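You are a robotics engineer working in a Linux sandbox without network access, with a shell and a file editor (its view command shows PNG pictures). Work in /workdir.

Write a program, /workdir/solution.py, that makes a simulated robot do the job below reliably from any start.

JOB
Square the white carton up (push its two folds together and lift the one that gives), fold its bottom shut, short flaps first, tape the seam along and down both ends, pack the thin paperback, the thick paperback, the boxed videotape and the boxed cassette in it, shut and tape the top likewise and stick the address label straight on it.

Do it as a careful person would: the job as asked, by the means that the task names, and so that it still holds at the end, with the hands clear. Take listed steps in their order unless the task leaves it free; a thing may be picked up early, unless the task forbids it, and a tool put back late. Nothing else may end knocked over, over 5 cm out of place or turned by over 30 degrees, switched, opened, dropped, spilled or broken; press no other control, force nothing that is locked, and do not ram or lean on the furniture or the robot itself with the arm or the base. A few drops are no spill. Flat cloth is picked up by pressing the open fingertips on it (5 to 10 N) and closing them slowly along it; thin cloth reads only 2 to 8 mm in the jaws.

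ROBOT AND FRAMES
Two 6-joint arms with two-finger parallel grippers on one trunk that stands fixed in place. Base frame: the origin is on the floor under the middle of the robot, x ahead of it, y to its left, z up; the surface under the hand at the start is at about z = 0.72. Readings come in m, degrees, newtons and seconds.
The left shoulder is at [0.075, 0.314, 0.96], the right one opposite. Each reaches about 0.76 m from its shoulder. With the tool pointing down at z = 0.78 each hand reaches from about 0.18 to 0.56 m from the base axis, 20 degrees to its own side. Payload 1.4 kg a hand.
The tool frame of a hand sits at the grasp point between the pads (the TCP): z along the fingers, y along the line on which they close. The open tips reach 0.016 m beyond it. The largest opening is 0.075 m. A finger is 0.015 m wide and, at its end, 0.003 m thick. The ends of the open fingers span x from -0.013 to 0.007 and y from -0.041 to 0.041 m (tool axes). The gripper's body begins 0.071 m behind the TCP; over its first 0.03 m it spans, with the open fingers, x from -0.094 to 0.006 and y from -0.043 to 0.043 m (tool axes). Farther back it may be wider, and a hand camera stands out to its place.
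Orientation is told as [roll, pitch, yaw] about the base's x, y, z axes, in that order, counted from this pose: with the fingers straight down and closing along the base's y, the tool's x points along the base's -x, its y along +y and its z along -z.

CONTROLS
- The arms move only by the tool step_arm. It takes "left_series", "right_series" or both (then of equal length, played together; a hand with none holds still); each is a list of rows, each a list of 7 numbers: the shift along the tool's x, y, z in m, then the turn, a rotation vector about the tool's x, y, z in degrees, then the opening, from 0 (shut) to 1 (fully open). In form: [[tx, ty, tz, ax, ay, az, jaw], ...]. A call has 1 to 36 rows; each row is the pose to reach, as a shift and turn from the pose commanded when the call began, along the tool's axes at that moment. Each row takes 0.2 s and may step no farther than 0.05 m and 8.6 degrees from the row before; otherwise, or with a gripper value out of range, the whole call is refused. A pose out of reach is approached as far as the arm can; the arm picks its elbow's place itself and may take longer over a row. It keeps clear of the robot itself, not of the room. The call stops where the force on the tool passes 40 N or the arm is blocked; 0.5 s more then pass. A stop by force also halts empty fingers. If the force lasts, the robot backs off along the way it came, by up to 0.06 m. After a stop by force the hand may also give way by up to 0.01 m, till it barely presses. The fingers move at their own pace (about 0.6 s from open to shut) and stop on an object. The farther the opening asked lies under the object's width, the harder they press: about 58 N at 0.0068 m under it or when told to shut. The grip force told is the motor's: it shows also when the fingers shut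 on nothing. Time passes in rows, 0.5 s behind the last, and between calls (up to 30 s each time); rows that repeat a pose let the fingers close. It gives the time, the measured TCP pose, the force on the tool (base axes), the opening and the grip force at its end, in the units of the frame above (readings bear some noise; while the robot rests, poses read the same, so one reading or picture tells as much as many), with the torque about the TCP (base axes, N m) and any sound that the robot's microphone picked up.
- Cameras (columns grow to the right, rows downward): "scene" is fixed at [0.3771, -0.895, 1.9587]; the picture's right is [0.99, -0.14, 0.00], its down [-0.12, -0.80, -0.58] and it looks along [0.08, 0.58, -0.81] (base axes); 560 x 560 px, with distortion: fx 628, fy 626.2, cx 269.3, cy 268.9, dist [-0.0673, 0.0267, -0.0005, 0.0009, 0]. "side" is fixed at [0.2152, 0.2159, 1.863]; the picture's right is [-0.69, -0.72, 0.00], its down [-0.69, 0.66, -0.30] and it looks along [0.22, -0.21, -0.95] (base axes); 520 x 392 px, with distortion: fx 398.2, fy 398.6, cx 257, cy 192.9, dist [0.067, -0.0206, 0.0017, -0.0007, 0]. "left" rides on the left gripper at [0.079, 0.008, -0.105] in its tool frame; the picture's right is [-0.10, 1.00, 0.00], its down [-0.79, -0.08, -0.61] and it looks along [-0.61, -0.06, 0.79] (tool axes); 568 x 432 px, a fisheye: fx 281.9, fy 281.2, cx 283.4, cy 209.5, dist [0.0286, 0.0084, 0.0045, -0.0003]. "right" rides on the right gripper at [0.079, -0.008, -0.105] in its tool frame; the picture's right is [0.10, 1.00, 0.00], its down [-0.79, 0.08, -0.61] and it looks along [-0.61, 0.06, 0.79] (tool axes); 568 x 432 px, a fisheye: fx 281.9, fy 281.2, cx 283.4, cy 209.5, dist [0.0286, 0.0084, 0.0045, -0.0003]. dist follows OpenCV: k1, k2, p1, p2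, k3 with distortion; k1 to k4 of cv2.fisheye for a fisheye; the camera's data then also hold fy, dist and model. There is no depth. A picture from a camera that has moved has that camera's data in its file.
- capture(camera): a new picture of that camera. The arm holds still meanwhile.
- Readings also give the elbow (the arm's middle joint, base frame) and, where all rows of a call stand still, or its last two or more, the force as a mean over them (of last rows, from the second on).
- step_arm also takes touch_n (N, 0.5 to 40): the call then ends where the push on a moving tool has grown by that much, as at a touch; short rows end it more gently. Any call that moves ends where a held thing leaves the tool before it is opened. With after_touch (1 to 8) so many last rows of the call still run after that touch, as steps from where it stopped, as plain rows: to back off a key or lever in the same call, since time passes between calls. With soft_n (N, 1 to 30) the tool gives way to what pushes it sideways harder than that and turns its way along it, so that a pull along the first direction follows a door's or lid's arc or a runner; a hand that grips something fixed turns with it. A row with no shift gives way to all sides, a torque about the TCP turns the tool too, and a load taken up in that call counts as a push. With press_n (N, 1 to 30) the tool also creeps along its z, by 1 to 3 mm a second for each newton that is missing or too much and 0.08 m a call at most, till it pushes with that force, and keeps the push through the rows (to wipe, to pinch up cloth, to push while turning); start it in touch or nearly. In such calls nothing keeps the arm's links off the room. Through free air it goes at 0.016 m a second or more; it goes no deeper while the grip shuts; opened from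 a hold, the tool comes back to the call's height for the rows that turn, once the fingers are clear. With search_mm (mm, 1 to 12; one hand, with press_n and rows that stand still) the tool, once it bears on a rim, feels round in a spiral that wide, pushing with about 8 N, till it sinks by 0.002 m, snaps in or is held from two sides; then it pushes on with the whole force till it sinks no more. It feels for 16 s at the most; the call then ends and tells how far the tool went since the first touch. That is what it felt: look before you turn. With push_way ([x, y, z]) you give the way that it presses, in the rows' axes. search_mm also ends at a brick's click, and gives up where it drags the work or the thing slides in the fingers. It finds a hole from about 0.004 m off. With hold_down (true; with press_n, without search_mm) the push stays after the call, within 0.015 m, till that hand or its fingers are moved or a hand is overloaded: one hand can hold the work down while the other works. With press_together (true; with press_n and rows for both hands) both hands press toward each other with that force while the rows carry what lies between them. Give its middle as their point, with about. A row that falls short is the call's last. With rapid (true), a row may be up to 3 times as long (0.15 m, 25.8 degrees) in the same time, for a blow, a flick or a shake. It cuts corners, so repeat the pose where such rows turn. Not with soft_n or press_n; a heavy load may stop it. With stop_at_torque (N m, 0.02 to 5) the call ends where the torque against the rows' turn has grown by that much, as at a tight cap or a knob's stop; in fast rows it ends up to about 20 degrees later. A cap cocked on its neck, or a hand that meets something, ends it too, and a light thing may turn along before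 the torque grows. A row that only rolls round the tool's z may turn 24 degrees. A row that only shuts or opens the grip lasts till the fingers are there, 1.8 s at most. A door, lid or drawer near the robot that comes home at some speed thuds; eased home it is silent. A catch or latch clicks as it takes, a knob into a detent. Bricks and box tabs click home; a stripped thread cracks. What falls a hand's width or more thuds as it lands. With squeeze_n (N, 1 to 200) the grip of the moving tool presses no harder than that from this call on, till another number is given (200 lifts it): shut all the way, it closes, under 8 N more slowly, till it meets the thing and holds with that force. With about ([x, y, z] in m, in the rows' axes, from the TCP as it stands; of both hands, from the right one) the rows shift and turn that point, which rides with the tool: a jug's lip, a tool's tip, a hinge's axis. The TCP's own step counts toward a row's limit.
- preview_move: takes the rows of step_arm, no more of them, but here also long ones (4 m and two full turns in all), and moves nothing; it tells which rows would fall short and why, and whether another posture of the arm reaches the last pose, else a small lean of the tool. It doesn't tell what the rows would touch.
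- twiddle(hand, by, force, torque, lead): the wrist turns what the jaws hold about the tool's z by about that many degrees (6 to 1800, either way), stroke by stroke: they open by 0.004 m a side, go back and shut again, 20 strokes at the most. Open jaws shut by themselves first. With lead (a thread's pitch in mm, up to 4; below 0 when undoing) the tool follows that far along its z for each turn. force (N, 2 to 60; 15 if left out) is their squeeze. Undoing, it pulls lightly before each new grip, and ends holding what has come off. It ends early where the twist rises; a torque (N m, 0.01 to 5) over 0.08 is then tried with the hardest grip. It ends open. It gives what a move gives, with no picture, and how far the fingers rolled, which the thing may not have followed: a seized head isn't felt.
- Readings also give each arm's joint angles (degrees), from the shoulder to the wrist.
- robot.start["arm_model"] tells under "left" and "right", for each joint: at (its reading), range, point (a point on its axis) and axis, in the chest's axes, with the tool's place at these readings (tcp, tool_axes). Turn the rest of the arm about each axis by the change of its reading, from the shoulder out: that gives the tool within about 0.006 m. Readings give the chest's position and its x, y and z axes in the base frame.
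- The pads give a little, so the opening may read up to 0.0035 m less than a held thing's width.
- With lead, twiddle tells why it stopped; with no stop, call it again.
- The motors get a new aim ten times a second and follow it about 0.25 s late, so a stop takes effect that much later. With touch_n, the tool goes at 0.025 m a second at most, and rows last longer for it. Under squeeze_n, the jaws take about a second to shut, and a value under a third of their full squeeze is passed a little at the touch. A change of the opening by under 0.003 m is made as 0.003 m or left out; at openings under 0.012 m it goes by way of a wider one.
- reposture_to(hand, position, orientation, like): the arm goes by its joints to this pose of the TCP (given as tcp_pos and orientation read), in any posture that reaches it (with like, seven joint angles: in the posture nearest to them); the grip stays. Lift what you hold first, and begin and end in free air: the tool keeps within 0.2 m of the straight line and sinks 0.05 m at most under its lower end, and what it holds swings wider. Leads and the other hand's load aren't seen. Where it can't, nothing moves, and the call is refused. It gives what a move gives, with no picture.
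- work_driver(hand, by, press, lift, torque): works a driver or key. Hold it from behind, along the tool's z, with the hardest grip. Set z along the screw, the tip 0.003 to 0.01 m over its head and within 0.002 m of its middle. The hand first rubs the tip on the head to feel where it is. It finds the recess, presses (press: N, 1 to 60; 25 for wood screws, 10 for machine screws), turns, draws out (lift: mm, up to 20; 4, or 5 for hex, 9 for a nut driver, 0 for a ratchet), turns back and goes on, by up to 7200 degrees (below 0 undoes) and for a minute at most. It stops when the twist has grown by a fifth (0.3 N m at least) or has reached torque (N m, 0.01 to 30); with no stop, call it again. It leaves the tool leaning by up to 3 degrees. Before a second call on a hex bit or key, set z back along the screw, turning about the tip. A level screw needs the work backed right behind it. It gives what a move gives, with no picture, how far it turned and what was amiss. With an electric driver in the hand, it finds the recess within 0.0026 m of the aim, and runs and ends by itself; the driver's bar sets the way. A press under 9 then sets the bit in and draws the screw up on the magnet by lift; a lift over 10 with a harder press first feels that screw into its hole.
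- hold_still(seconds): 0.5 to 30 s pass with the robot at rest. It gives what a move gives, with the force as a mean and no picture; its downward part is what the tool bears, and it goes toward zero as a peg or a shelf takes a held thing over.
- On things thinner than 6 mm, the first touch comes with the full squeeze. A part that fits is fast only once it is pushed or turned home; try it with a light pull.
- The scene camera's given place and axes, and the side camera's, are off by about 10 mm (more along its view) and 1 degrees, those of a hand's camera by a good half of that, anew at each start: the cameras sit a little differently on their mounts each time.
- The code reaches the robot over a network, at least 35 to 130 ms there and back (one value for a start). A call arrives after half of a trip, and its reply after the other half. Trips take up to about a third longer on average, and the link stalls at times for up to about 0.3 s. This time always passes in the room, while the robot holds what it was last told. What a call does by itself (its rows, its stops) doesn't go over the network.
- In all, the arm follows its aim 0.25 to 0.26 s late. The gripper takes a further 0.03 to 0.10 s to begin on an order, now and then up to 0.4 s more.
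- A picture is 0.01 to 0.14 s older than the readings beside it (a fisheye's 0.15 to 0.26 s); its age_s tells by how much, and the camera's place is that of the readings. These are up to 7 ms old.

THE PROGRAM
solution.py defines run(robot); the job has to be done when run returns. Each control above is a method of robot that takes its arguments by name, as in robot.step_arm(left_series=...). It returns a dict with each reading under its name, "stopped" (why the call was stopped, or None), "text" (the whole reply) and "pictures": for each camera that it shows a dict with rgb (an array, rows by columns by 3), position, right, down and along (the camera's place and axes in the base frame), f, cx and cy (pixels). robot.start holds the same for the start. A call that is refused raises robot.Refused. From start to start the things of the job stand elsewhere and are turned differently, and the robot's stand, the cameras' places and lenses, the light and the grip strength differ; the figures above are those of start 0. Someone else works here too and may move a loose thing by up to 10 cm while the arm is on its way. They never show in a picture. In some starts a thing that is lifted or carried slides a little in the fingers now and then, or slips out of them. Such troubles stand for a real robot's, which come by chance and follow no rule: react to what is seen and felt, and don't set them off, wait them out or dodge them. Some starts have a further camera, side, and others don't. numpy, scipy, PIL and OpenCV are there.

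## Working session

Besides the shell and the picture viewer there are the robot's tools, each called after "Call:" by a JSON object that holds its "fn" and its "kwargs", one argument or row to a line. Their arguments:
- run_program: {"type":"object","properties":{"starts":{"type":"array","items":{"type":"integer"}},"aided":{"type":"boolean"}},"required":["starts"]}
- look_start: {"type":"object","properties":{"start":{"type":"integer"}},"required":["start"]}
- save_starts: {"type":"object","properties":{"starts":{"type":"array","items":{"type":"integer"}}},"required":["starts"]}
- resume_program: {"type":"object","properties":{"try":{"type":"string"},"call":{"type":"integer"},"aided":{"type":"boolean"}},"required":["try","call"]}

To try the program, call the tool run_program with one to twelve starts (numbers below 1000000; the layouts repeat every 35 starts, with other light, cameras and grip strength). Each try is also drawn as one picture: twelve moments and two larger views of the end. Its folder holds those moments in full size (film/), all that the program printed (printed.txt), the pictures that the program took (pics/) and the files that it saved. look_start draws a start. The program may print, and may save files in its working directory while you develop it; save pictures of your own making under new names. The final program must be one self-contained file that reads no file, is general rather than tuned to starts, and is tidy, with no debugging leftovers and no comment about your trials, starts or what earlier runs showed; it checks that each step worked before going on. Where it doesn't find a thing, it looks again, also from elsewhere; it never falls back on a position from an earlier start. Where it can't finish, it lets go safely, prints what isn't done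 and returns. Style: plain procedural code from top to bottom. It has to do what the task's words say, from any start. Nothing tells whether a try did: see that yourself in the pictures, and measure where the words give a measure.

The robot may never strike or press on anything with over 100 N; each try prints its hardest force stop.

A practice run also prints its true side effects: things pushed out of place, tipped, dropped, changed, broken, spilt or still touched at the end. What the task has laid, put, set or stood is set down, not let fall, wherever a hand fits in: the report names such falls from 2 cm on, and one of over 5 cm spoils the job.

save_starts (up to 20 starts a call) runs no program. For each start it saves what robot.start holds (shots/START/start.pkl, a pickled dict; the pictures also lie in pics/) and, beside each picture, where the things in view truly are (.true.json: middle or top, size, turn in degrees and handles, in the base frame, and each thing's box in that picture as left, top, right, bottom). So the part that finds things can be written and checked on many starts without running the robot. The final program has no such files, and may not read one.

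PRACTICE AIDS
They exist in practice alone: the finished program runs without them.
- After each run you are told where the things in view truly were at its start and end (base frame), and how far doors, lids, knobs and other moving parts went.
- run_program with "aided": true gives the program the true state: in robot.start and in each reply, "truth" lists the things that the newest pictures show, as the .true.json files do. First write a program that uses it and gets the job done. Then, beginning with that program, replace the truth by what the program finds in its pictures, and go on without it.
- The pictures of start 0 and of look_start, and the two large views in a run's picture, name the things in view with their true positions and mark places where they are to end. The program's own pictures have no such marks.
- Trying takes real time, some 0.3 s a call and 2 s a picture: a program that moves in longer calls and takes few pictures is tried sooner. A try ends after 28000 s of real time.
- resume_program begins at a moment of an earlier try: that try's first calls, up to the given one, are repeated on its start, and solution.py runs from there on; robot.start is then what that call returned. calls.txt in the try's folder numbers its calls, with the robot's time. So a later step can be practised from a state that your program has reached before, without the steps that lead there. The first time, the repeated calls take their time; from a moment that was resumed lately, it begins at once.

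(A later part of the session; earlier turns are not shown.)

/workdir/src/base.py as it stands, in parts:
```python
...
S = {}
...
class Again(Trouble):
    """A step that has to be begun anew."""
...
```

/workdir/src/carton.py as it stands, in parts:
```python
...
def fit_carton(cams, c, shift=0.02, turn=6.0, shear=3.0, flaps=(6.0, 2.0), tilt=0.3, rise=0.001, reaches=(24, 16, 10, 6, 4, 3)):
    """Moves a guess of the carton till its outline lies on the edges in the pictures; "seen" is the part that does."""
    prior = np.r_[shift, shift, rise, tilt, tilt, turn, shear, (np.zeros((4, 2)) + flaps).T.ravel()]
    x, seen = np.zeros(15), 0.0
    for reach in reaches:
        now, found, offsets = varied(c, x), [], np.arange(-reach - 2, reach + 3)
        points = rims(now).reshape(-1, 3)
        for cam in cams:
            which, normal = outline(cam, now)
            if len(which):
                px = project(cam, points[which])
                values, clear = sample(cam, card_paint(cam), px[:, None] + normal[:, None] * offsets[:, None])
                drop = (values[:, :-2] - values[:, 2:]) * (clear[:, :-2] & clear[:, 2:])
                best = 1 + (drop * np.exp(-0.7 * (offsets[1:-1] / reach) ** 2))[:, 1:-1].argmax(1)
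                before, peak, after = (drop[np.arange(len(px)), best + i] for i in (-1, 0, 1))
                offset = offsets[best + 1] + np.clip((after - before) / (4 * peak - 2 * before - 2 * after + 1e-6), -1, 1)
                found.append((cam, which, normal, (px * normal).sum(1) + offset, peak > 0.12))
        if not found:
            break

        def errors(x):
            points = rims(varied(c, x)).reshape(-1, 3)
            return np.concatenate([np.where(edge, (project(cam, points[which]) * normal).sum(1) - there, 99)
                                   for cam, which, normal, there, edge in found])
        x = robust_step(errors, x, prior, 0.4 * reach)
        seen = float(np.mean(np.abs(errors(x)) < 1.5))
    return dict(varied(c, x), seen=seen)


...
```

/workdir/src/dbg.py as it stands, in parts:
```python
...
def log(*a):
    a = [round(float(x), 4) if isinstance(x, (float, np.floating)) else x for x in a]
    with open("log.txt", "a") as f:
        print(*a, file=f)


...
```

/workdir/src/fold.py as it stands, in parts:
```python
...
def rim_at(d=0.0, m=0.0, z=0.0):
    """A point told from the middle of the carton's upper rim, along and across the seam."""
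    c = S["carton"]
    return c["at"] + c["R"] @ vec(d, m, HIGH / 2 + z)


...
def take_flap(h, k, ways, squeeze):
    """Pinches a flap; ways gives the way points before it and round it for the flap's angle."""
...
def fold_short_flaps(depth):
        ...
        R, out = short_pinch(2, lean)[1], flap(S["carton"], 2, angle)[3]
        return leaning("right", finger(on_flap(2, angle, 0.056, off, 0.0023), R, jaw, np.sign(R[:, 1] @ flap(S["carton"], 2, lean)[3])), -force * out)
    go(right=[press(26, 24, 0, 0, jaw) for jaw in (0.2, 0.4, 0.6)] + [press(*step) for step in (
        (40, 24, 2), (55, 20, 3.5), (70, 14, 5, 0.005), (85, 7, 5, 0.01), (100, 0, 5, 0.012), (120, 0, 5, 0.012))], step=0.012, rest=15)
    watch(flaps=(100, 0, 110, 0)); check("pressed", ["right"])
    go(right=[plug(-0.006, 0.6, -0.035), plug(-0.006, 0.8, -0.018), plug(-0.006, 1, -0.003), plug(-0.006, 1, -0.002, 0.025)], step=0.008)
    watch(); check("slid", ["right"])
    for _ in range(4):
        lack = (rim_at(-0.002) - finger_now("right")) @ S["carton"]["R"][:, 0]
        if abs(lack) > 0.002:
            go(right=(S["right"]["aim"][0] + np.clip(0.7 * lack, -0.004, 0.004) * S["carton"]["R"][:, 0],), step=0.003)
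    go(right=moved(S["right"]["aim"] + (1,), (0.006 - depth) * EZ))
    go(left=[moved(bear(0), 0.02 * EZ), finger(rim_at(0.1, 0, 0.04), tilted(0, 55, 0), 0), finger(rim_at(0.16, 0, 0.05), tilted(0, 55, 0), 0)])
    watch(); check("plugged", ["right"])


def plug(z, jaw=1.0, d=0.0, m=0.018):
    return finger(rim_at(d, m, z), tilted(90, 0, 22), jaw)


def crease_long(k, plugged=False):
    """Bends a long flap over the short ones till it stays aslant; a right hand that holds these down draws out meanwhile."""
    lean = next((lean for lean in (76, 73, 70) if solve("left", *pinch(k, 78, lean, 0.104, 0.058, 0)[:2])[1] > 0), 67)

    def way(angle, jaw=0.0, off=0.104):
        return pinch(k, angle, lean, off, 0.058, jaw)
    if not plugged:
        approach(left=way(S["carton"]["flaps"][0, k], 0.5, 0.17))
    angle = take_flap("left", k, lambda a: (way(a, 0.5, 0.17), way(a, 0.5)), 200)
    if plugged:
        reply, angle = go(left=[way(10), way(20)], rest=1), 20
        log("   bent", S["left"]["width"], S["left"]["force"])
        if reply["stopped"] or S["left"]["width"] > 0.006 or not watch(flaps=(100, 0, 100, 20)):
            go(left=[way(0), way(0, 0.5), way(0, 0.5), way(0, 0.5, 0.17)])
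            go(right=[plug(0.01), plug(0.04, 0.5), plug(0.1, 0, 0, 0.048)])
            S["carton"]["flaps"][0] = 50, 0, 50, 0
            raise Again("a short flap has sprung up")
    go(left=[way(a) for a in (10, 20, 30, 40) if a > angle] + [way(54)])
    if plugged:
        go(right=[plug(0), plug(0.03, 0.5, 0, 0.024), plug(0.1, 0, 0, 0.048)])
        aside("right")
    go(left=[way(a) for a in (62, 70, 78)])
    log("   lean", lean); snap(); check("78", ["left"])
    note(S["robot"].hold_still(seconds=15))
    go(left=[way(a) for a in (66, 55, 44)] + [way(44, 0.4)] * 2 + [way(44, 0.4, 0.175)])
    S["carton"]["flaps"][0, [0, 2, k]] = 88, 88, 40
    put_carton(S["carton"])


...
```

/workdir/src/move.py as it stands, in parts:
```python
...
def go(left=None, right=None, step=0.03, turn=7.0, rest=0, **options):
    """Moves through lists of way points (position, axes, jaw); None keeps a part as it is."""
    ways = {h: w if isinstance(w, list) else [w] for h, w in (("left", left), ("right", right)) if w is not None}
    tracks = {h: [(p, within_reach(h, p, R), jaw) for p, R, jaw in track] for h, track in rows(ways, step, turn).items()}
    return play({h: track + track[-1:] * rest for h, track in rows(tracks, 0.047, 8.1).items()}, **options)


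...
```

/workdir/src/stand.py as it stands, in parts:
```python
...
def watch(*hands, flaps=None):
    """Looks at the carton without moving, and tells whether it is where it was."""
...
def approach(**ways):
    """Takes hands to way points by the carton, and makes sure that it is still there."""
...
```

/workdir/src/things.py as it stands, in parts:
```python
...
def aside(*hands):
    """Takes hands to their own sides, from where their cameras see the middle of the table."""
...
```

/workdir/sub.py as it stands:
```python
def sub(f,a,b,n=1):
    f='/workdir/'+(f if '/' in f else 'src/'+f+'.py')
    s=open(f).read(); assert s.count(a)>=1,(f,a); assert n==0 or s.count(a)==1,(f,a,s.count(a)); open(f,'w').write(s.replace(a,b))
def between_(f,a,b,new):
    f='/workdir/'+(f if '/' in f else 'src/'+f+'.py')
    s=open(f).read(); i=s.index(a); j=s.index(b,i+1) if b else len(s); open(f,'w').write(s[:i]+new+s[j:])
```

```bash
cd /workdir && grep -h "\[78\]" runs/116_start9[0-3]*/log.txt | head -5; grep -h "bent" runs/11[06]_*/log.txt | awk '{print $2}' | sort | uniq -c; sed -n 1,219p src/dbg.py | grep -n "def check" -A22; head -c 1500 runs/116_start99*/calls.txt
```

```text
   [78] t=270.6 n=184 at [443. -25. 856.] az 129.6 sh 91 fl [100.   4. 100.  21.] seen 0.98 | err [-1.  1. -2.] -1.9 tilt 90 | b76 f0 l89 l90 r89
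   [78] t=308.4 n=203 at [464. -15. 856.] az 132.2 sh 90 fl [84.  0. 86. 42.] seen 0.79 | err [ 0.  5. -3.] -0.3 tilt 90 | b42 f77 l89 l90 r89
   [78] t=774.5 n=561 at [456. -24. 783.] az 132.5 sh 90 fl [100.   3. 100.  20.] seen 0.83 | err [ 2. -2. -4.] -1.0 tilt 90 | b-1 f72 l89 l90 r88
   [78] t=813.8 n=580 at [456. -24. 782.] az 132.2 sh 90 fl [88.  0. 88. 39.] seen 0.83 | err [-1. -2. -4.] -0.3 tilt 90 | b76 f38 l89 l90 r89
   [78] t=260.2 n=175 at [444.  -4. 857.] az 124.6 sh 87 fl [100.   5. 100.  19.] seen 0.91 | err [ 3. -2. -2.] -0.7 tilt 90 | b75 f-1 l88 l87 r89
      2 0.0024
      5 0.0025
     11 0.0026
     23 0.0027
      3 0.0028
      2 0.0029
      1 0.0046
      1 0.0063
138:def check(tag, hands=()):
139-    """the standing carton's estimate against the truth"""
140-    c, T = S["carton"], truth()
141-    out = f"   [{tag}] t={S['last'].get('time')} n={S['robot'].n} at {np.round(c['at'] * 1000)} az {heading(c['R'][:, 0]):.1f} sh {c['shear']:.0f} fl {np.round(c['flaps'][0])} seen {c.get('seen', 0):.2f}"
142-    t = T.get("white carton")
143-    if t and t["fresh"]:
144-        R, _ = S.get("frame", (np.eye(2), 0))
145-        w = mine(t["centre"]); k = 1 if (w - c["at"]) @ c["R"][:, 1] > 0 else 3
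146-        mid, _, o = wall(c, k)
147-        out += f" | err {np.round(1000 * (mid + o * CARD / 2 - w) @ c['R'])} {wrapped(heading(c['R'][:, 0]) - t['yaw'] - heading(R[:, 0]), 180):.1f} tilt {t['tilt']}"
148-    end = "top" if not S["racked"] else "bottom"
149-    out += " | " + " ".join(f"{n.split()[2][0]}{t['now']:.0f}" for n, t in sorted(T.items()) if t["fresh"] and (end + " flap" in n or "left wall" in n))
150-    log(out)
151-    for h in hands:
152-        top = c["at"] + HIGH / 2 * c["R"][:, 2]
153-        log("       ", h[0], "tip", np.round(1000 * (finger_now(h) - top) @ c["R"]), "err", np.round(1000 * (S[h]["p"] - S[h]["aim"][0]) @ c["R"]),
154-            "rerr", np.round(rotvec(S[h]["R"] @ S[h]["aim"][1].T) @ c["R"]), "F", np.round(S[h]["force"] @ c["R"]), "w", S[h]["width"])
155-
156-
157-def true_grip():
158-    """the hand's pose in the gun's frame, from the truth"""
159-    g, r = truth()["blue tape gun"], S["right"]
160-    h = mine(g["handles"][0]); u = unit(mine(g["centre"]) - h)
1 0.1 s capture
2 0.1 s capture
3 4.5 s step_arm
4 4.6 s capture
5 4.6 s capture
6 9.0 s step_arm
7 9.1 s capture
8 9.1 s capture
9 12.3 s step_arm
10 12.3 s capture
11 12.4 s capture
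12 18.0 s step_arm
13 18.0 s capture
14 18.1 s capture
15 21.3 s step_arm
16 21.3 s capture
17 21.4 s capture
18 24.6 s step_arm
19 24.6 s capture
20 24.7 s capture
21 30.3 s step_arm
22 30.3 s capture
23 30.4 s capture
24 33.5 s step_arm
25 33.6 s capture
26 33.6 s capture
27 38.0 s step_arm
28 38.1 s capture
29 38.1 s capture
30 63.3 s step_arm
31 67.9 s step_arm
32 68.0 s capture
33 68.0 s capture
34 68.1 s capture
35 68.2 s capture
36 70.1 s step_arm
37 73.6 s step_arm
38 75.0 s step_arm
39 76.2 s step_arm
40 77.7 s step_arm
41 80.9 s step_arm
42 83.8 s step_arm
43 83.8 s capture
44 83.9 s capture
45 83.9 s capture
46 84.0 s capture
47 92.7 s step_arm
48 95.9 s step_arm
49 95.9 s capture
50 96.0 s capture
51 96.0 s capture
52 96.1 s capture
53 97.8 s step_arm
54 99.6 s step_arm
55 100.7 s step_arm
56 101.7 s step_arm
57 103.2 s step_arm
58 106.0 s step_arm
59 109.0 s step_arm
60 109.0 s capture
61 109.1 s capture
62 109.2 s capture
63 109.2 s capture
64 117.3 s step_arm
65 120.5 s step_arm
66 120.6 s capture
67 120.6 s capture
68 120.7 s capture
69 120.7 s capture
70 122.5 s step_arm
71 123.6 s step_arm
72 124.6 s step_arm
73 125.5 s step_arm
74 126.9 s step_arm
75 129.9 s step_arm
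76 132.8 s step_arm
77 132.9 s capture
78 132.9 s capture
79 133.0 s capture
80 133.1 s capture
81 137.8 s step
```

```bash
cd /workdir && grep -H -A1 "\[78\]" runs/1{06,10,16}_*/log.txt | grep " l tip" | awk '{print $NF}' | sort | uniq -c; grep -H -A1 "\[78\]" runs/1{06,10,16}_*/log.txt | grep " l tip" | awk '$NF>0.0032' ; grep -n "bent\|\[78\]\|AGAIN\|TROUBLE\|STOP\|stop" runs/116_start99*/log.txt | tail -30
```

```text
      1 0.0023
      6 0.0024
     10 0.0025
     39 0.0026
     45 0.0027
     17 0.0028
     13 0.0029
      3 0.003
      1 0.0032
      1 0.0199
      1 0.0208
      1 0.0211
      1 0.0215
      1 0.0226
runs/106_start71/log.txt-        l tip [ 78. -28.  57.] err [0. 0. 0.] rerr [0. 0. 0.] F [-1.  0. 10.] w 0.0215
runs/106_start71/log.txt-        l tip [76. 14. 54.] err [0. 0. 0.] rerr [0. 0. 0.] F [ 0. -0. 19.] w 0.0226
runs/106_start71/log.txt-        l tip [ 78. -27.  57.] err [0. 0. 0.] rerr [0. 0. 0.] F [-2. -0. 18.] w 0.0199
runs/116_start99/log.txt-        l tip [ 75. -25.  61.] err [0. 0. 0.] rerr [0. 0. 0.] F [-3. -1. 15.] w 0.0211
runs/116_start99/log.txt-        l tip [82. 17. 60.] err [0. 0. 0.] rerr [0. 0. 0.] F [-2.  0. 15.] w 0.0208
46:   !! call 139 step_arm stopped in row 3 (left hand): the held thing left the tool; the commanded pose is now the measured one
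66:   bent 0.0027 [2.4 0.6 5.6]
68:   [78] t=296.7 n=208 at [432. -11. 856.] az 122.3 sh 88 fl [100.   1. 100.  18.] seen 0.95 | err [ 1.  1. -2.] -0.2 tilt 90 | b75 f-1 l88 l87 r89
80:   [78] t=361.9 n=240 at [443. -39. 855.] az 135.0 sh 87 fl [87.  0. 86. 43.] seen 0.84 | err [ 5.  5. -6.] -0.5 tilt 90 | b35 f76 l89 l90 r89
163:   !! call 393 step_arm stopped in row 3 (left hand): the held thing left the tool; the commanded pose is now the measured one
259:   bent 0.0046 [5.9 2.9 4.9]
260:   !! call 604 step_arm stopped in row 5 (left hand): the force on the tool passed its limit at 44 N (the readings are from after the stop); the commanded pose is now the mea
262:   [78] t=837.6 n=606 at [453. -30. 784.] az 134.9 sh 89 fl [100.  -2. 100.  11.] seen 0.98 | err [  5. -23.  -2.] -14.6 tilt 90 | b-1 f9 l57 l92 r94
273:   !! call 636 step_arm stopped in row 6 (left hand): the force on the tool passed its limit at 42 N (the readings are from after the stop); the commanded pose is now the mea
275:   [78] t=907.4 n=638 at [426. -31. 784.] az 134.1 sh 87 fl [88.  0. 88. 41.] seen 0.72 | err [40. 29. -2.] 16.6 tilt 90 | b5 f0 l56 l90 r56
327:   !! call 737 step_arm stopped in row 2 (left hand): the force on the tool passed its limit at 46 N (the readings are from after the stop); the commanded pose is now the mea
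351:   !! call 770 step_arm stopped in row 17 (left hand): the force on the tool passed its limit at 40 N (the readings are from after the stop); the commanded pose is now the me
359:   !! call 781 step_arm stopped in row 7 (right hand): the force on the tool passed its limit at 50 N (the readings are from after the stop) (hand on the other arm); the comm
361:   !! call 785 step_arm stopped in row 4 (right hand): the force on the tool passed its limit at 43 N (the readings are from after the stop); the commanded pose is now the me
365:   TROUBLE the carton is not found
366:   !! call 823 step_arm stopped in row 17 (right hand): the force on the tool passed its limit at 56 N (the readings are from after the stop); the commanded pose is now the m
```

```bash
cd /workdir && cp -r src src_116 && python3 - <<'P'
exec(open('sub.py').read())
sub('carton','''    prior = np.r_[shift, shift, rise,''','''    if c["flaps"][1].min() > 45:
        c, shear = dict(c, shear=90.0), 0.15
    prior = np.r_[shift, shift, rise,''')
sub('fold','rim_at(-0.002) - finger_now','rim_at(-0.001) - finger_now')
between_('fold','''    if not plugged:
        approach(left=way(S["carton"]''','''    log("   lean", lean)''','''
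    def bend(*angles, look=False):
        """Bends the flap on. Where it meets a short flap, it wedges the fingers apart or shoves the carton, and is let go."""
        reply = go(left=[way(a) for a in angles], rest=1)
        log("   bent", angles[-1], S["left"]["width"], S["left"]["force"])
        if reply["stopped"] or S["left"]["width"] > 0.0038 or look and not watch(flaps=(100, 0, 100, angles[-1])):
            go(left=[way(15), way(0), way(0, 0.5), way(0, 0.5), way(0, 0.5, 0.17)])
            S["carton"]["flaps"][0, [0, 2, k]] = 50, 50, 0
            raise Again("a short flap has sprung up")
    if not plugged:
        approach(left=way(S["carton"]["flaps"][0, k], 0.5, 0.17))
    angle = take_flap("left", k, lambda a: (way(a, 0.5, 0.17), way(a, 0.5)), 200)
    if plugged:
        try:
            bend(10, 20, look=True)
            bend(30, 40, 54)
        finally:
            go(right=[plug(0), plug(0.03, 0.5, 0, 0.024), plug(0.1, 0, 0, 0.048)])
        aside("right")
        angle = 54
    bend(*[a for a in (10, 20, 30, 40, 54, 62, 70) if a > angle], 78)
''')
P
sed -n '/^def crease_long(/,/^def fold_three/p' src/fold.py; sed -n '/^def aside/,/^def /p' src/*.py | head -40; grep -n "carry\|bring" runs/116_start94*/log.txt runs/110_start{78,83}*/log.txt runs/106_start76*/log.txt
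```

```text
def crease_long(k, plugged=False):
    """Bends a long flap over the short ones till it stays aslant; a right hand that holds these down draws out meanwhile."""
    lean = next((lean for lean in (76, 73, 70) if solve("left", *pinch(k, 78, lean, 0.104, 0.058, 0)[:2])[1] > 0), 67)

    def way(angle, jaw=0.0, off=0.104):
        return pinch(k, angle, lean, off, 0.058, jaw)

    def bend(*angles, look=False):
        """Bends the flap on. Where it meets a short flap, it wedges the fingers apart or shoves the carton, and is let go."""
        reply = go(left=[way(a) for a in angles], rest=1)
        log("   bent", angles[-1], S["left"]["width"], S["left"]["force"])
        if reply["stopped"] or S["left"]["width"] > 0.0038 or look and not watch(flaps=(100, 0, 100, angles[-1])):
            go(left=[way(15), way(0), way(0, 0.5), way(0, 0.5), way(0, 0.5, 0.17)])
            S["carton"]["flaps"][0, [0, 2, k]] = 50, 50, 0
            raise Again("a short flap has sprung up")
    if not plugged:
        approach(left=way(S["carton"]["flaps"][0, k], 0.5, 0.17))
    angle = take_flap("left", k, lambda a: (way(a, 0.5, 0.17), way(a, 0.5)), 200)
    if plugged:
        try:
            bend(10, 20, look=True)
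            bend(30, 40, 54)
        finally:
            go(right=[plug(0), plug(0.03, 0.5, 0, 0.024), plug(0.1, 0, 0, 0.048)])
        aside("right")
        angle = 54
    bend(*[a for a in (10, 20, 30, 40, 54, 62, 70) if a > angle], 78)
    log("   lean", lean); snap(); check("78", ["left"])
    note(S["robot"].hold_still(seconds=15))
    go(left=[way(a) for a in (66, 55, 44)] + [way(44, 0.4)] * 2 + [way(44, 0.4, 0.175)])
    S["carton"]["flaps"][0, [0, 2, k]] = 88, 88, 40
    put_carton(S["carton"])


def fold_three_flaps(depth):
def aside(*hands):
    """Takes hands to their own sides, from where their cameras see the middle of the table."""
    for h in hands:
        side = (1, -1)[h == "right"]
        travel(h, (vec(0.3, side * 0.2, 1.0), rot(EZ, -40 * side) @ rot(EY, -30) @ DOWN, S[h]["jaw"]))
        if S[h]["unsure"]:
            renew(h)


def pictures(*hands):
runs/116_start94/log.txt:45:   bring 0 1.0
runs/116_start94/log.txt:48:   bring 0 1.0
runs/116_start94/log.txt:66:   bring 0 -0.0116
runs/116_start94/log.txt:67:   carry [  0.446  -0.04  125.471  36.029  34.538   0.798  33.311  39.439   0.03 ] 0.0166
runs/116_start94/log.txt:72:   bring 1 0.0085
runs/116_start94/log.txt:84:   bring 0 0.013
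runs/116_start94/log.txt:85:   carry [  0.437  -0.028 125.243  34.165  37.389  -3.579  38.935  31.43   -1.028] 0.0082
runs/116_start94/log.txt:90:   bring 1 -0.0023
runs/116_start94/log.txt:91:   carry [  0.445  -0.029 118.79   37.205  30.431  -0.742  37.796  44.652  -0.031] 0.0129
runs/116_start94/log.txt:96:   bring 2 -0.0232
runs/116_start94/log.txt:97:   carry [  0.441  -0.025 123.629  40.974  15.393   0.006  35.916  28.353  -0.428] 0.0128
runs/110_start78/log.txt:45:   bring 0 1.0
runs/110_start78/log.txt:48:   bring 0 1.0
runs/110_start78/log.txt:66:   bring 0 -0.0472
runs/110_start78/log.txt:67:   carry [  0.442  -0.028 134.56   29.016  37.063  -0.369  35.064  39.264  -1.177] 0.0178
runs/110_start78/log.txt:72:   bring 1 0.0214
runs/110_start78/log.txt:84:   bring 0 0.0054
runs/110_start78/log.txt:85:   carry [  0.434   0.032 133.06   28.794  30.119   0.092  38.187  37.49   -0.186] 0.015
runs/110_start78/log.txt:90:   bring 1 -0.0155
runs/110_start78/log.txt:91:   carry [  0.439  -0.015 131.925  33.226  25.813   0.08   37.414  36.95   -0.235] 0.0178
runs/110_start78/log.txt:96:   bring 2 0.0133
runs/110_start78/log.txt:163:   bring 0 1.0
runs/110_start78/log.txt:164:   carry [  0.427  -0.009 124.549  35.426  38.742   6.36   34.196  29.311  -8.294] -0.008
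runs/110_start78/log.txt:169:   bring 1 1.0
runs/110_start78/log.txt:170:   carry [ 0.455  0.001 88.778 32.032 81.419  0.185 36.258 74.401  0.041] 0.0137
runs/110_start78/log.txt:181:   bring 0 1.0
runs/110_start78/log.txt:200:   bring 0 1.0
runs/110_start78/log.txt:219:   bring 0 1.0
runs/110_start78/log.txt:238:   bring 0 1.0
runs/110_start78/log.txt:256:   bring 0 1.0
runs/110_start78/log.txt:259:   bring 0 1.0
runs/110_start78/log.txt:277:   bring 0 0.0142
runs/110_start78/log.txt:284:   bring 0 0.0181
runs/110_start78/log.txt:355:   bring 0 1.0
runs/110_start78/log.txt:356:   carry [ 0.407 -0.023 88.588 37.261 25.776  0.153 31.567 31.735 -0.16 ] 0.0173
runs/110_start78/log.txt:361:   bring 1 1.0
runs/110_start83/log.txt:52:   bring 0 1.0
runs/110_start83/log.txt:55:   bring 0 1.0
runs/110_start83/log.txt:73:   bring 0 -0.0246
runs/110_start83/log.txt:74:   carry [  0.434  -0.013 132.793  33.881  32.481   0.13   34.156  40.059   0.298] 0.0184
runs/110_start83/log.txt:79:   bring 1 0.0115
runs/110_start83/log.txt:91:   bring 0 0.0152
runs/110_start83/log.txt:158:   bring 0 0.0119
runs/110_start83/log.txt:159:   carry [  0.415  -0.007 134.896  35.47   25.877   0.188  32.719  42.076  -0.042] 0.0175
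runs/110_start83/log.txt:164:   bring 1 0.0061
runs/110_start83/log.txt:165:   carry [  0.433  -0.007 133.448  35.719  26.423  -0.02   37.541  37.817  -0.619] 0.0182
runs/110_start83/log.txt:170:   bring 2 0.01
runs/110_start83/log.txt:236:   bring 0 1.0
runs/110_start83/log.txt:237:   carry [ 0.458  0.001 83.109 26.731 80.985 -2.093 36.486 63.105 -0.636] 0.0143
runs/110_start83/log.txt:248:   bring 0 1.0
runs/110_start83/log.txt:266:   bring 0 1.0
runs/110_start83/log.txt:286:   bring 0 1.0
runs/110_start83/log.txt:305:   bring 0 1.0
runs/110_start83/log.txt:323:   bring 0 1.0
runs/110_start83/log.txt:326:   bring 0 1.0
runs/110_start83/log.txt:344:   bring 0 0.018
runs/110_start83/log.txt:351:   bring 0 0.0207
runs/110_start83/log.txt:422:   bring 0 1.0
runs/110_start83/log.txt:423:   carry [ 0.415 -0.02  86.099 33.957 26.639 -0.126 28.557 28.677  1.093] 0.0171
runs/110_start83/log.txt:428:   bring 1 1.0
runs/106_start76/log.txt:43:   bring 0 1.0
runs/106_start76/log.txt:44:   carry [  0.446   0.005 130.223  31.787  37.798   1.147  33.965  40.026  -0.06 ] 0.0182
runs/106_start76/log.txt:49:   bring 1 1.0
runs/106_start76/log.txt:52:   bring 0 1.0
runs/106_start76/log.txt:69:   bring 0 -0.0054
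runs/106_start76/log.txt:70:   carry [  0.434   0.012 135.534  37.207  22.16    0.326  34.013  42.408  -0.196] 0.0184
runs/106_start76/log.txt:75:   bring 1 0.0049
runs/106_start76/log.txt:76:   carry [  0.447   0.008 125.21   27.94   33.681   0.469  34.689  37.792  -0.532] 0.0155
runs/106_start76/log.txt:81:   bring 2 -0.0253
runs/106_start76/log.txt:82:   carry [  0.434   0.009 134.864  29.646  31.309  -0.041  34.702  36.995  -0.799] 0.0183
runs/106_start76/log.txt:98:   bring 0 0.0084
runs/106_start76/log.txt:99:   carry [  0.436   0.005 133.978  36.639  27.106  -1.773  37.3    39.414   0.165] 0.0181
runs/106_start76/log.txt:104:   bring 1 0.0053
runs/106_start76/log.txt:105:   carry [  0.437   0.006 128.778  34.879  28.313   0.501  36.951  38.112   0.015] 0.0174
runs/106_start76/log.txt:110:   bring 2 -0.0147
runs/106_start76/log.txt:111:   carry [  0.436   0.005 131.072  38.308  23.79    0.609  35.058  35.313  -0.546] 0.0173
runs/106_start76/log.txt:121:   bring 0 -0.0069
runs/106_start76/log.txt:122:   carry [  0.444   0.002 130.077  31.326  36.361  -0.048  32.596  42.825  -0.893] 0.017
runs/106_start76/log.txt:127:   bring 1 -0.0073
runs/106_start76/log.txt:128:   carry [  0.433   0.001 132.998  30.925  32.145   1.867  36.532  39.128   0.003] 0.0179
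runs/106_start76/log.txt:133:   bring 2 0.0048
runs/106_start76/log.txt:198:   bring 0 1.0
runs/106_start76/log.txt:199:   carry [ 0.453  0.002 87.122 28.129 83.087 -1.9   38.183 68.572  0.166] 0.0106
runs/106_start76/log.txt:210:   bring 0 1.0
runs/106_start76/log.txt:228:   bring 0 1.0
runs/106_start76/log.txt:247:   bring 0 1.0
runs/106_start76/log.txt:265:   bring 0 1.0
runs/106_start76/log.txt:283:   bring 0 1.0
runs/106_start76/log.txt:286:   bring 0 1.0
runs/106_start76/log.txt:303:   bring 0 0.0115
runs/106_start76/log.txt:304:   carry [  0.443   0.009 121.792  37.961  31.423   0.116  37.195  40.471   0.458] 0.0159
runs/106_start76/log.txt:309:   bring 1 -0.018
runs/106_start76/log.txt:310:   carry [  0.456   0.011 134.505  32.483  28.011  -0.177  36.307  40.101  -0.029] 0.0176
runs/106_start76/log.txt:315:   bring 2 0.018
runs/106_start76/log.txt:322:   bring 0 0.0171
runs/106_start76/log.txt:396:   bring 0 1.0
runs/106_start76/log.txt:397:   carry [ 0.415  0.005 83.474 36.16  34.855 -7.78  27.992 32.874 -2.841] 0.014
runs/106_start76/log.txt:402:   bring 1 1.0
```

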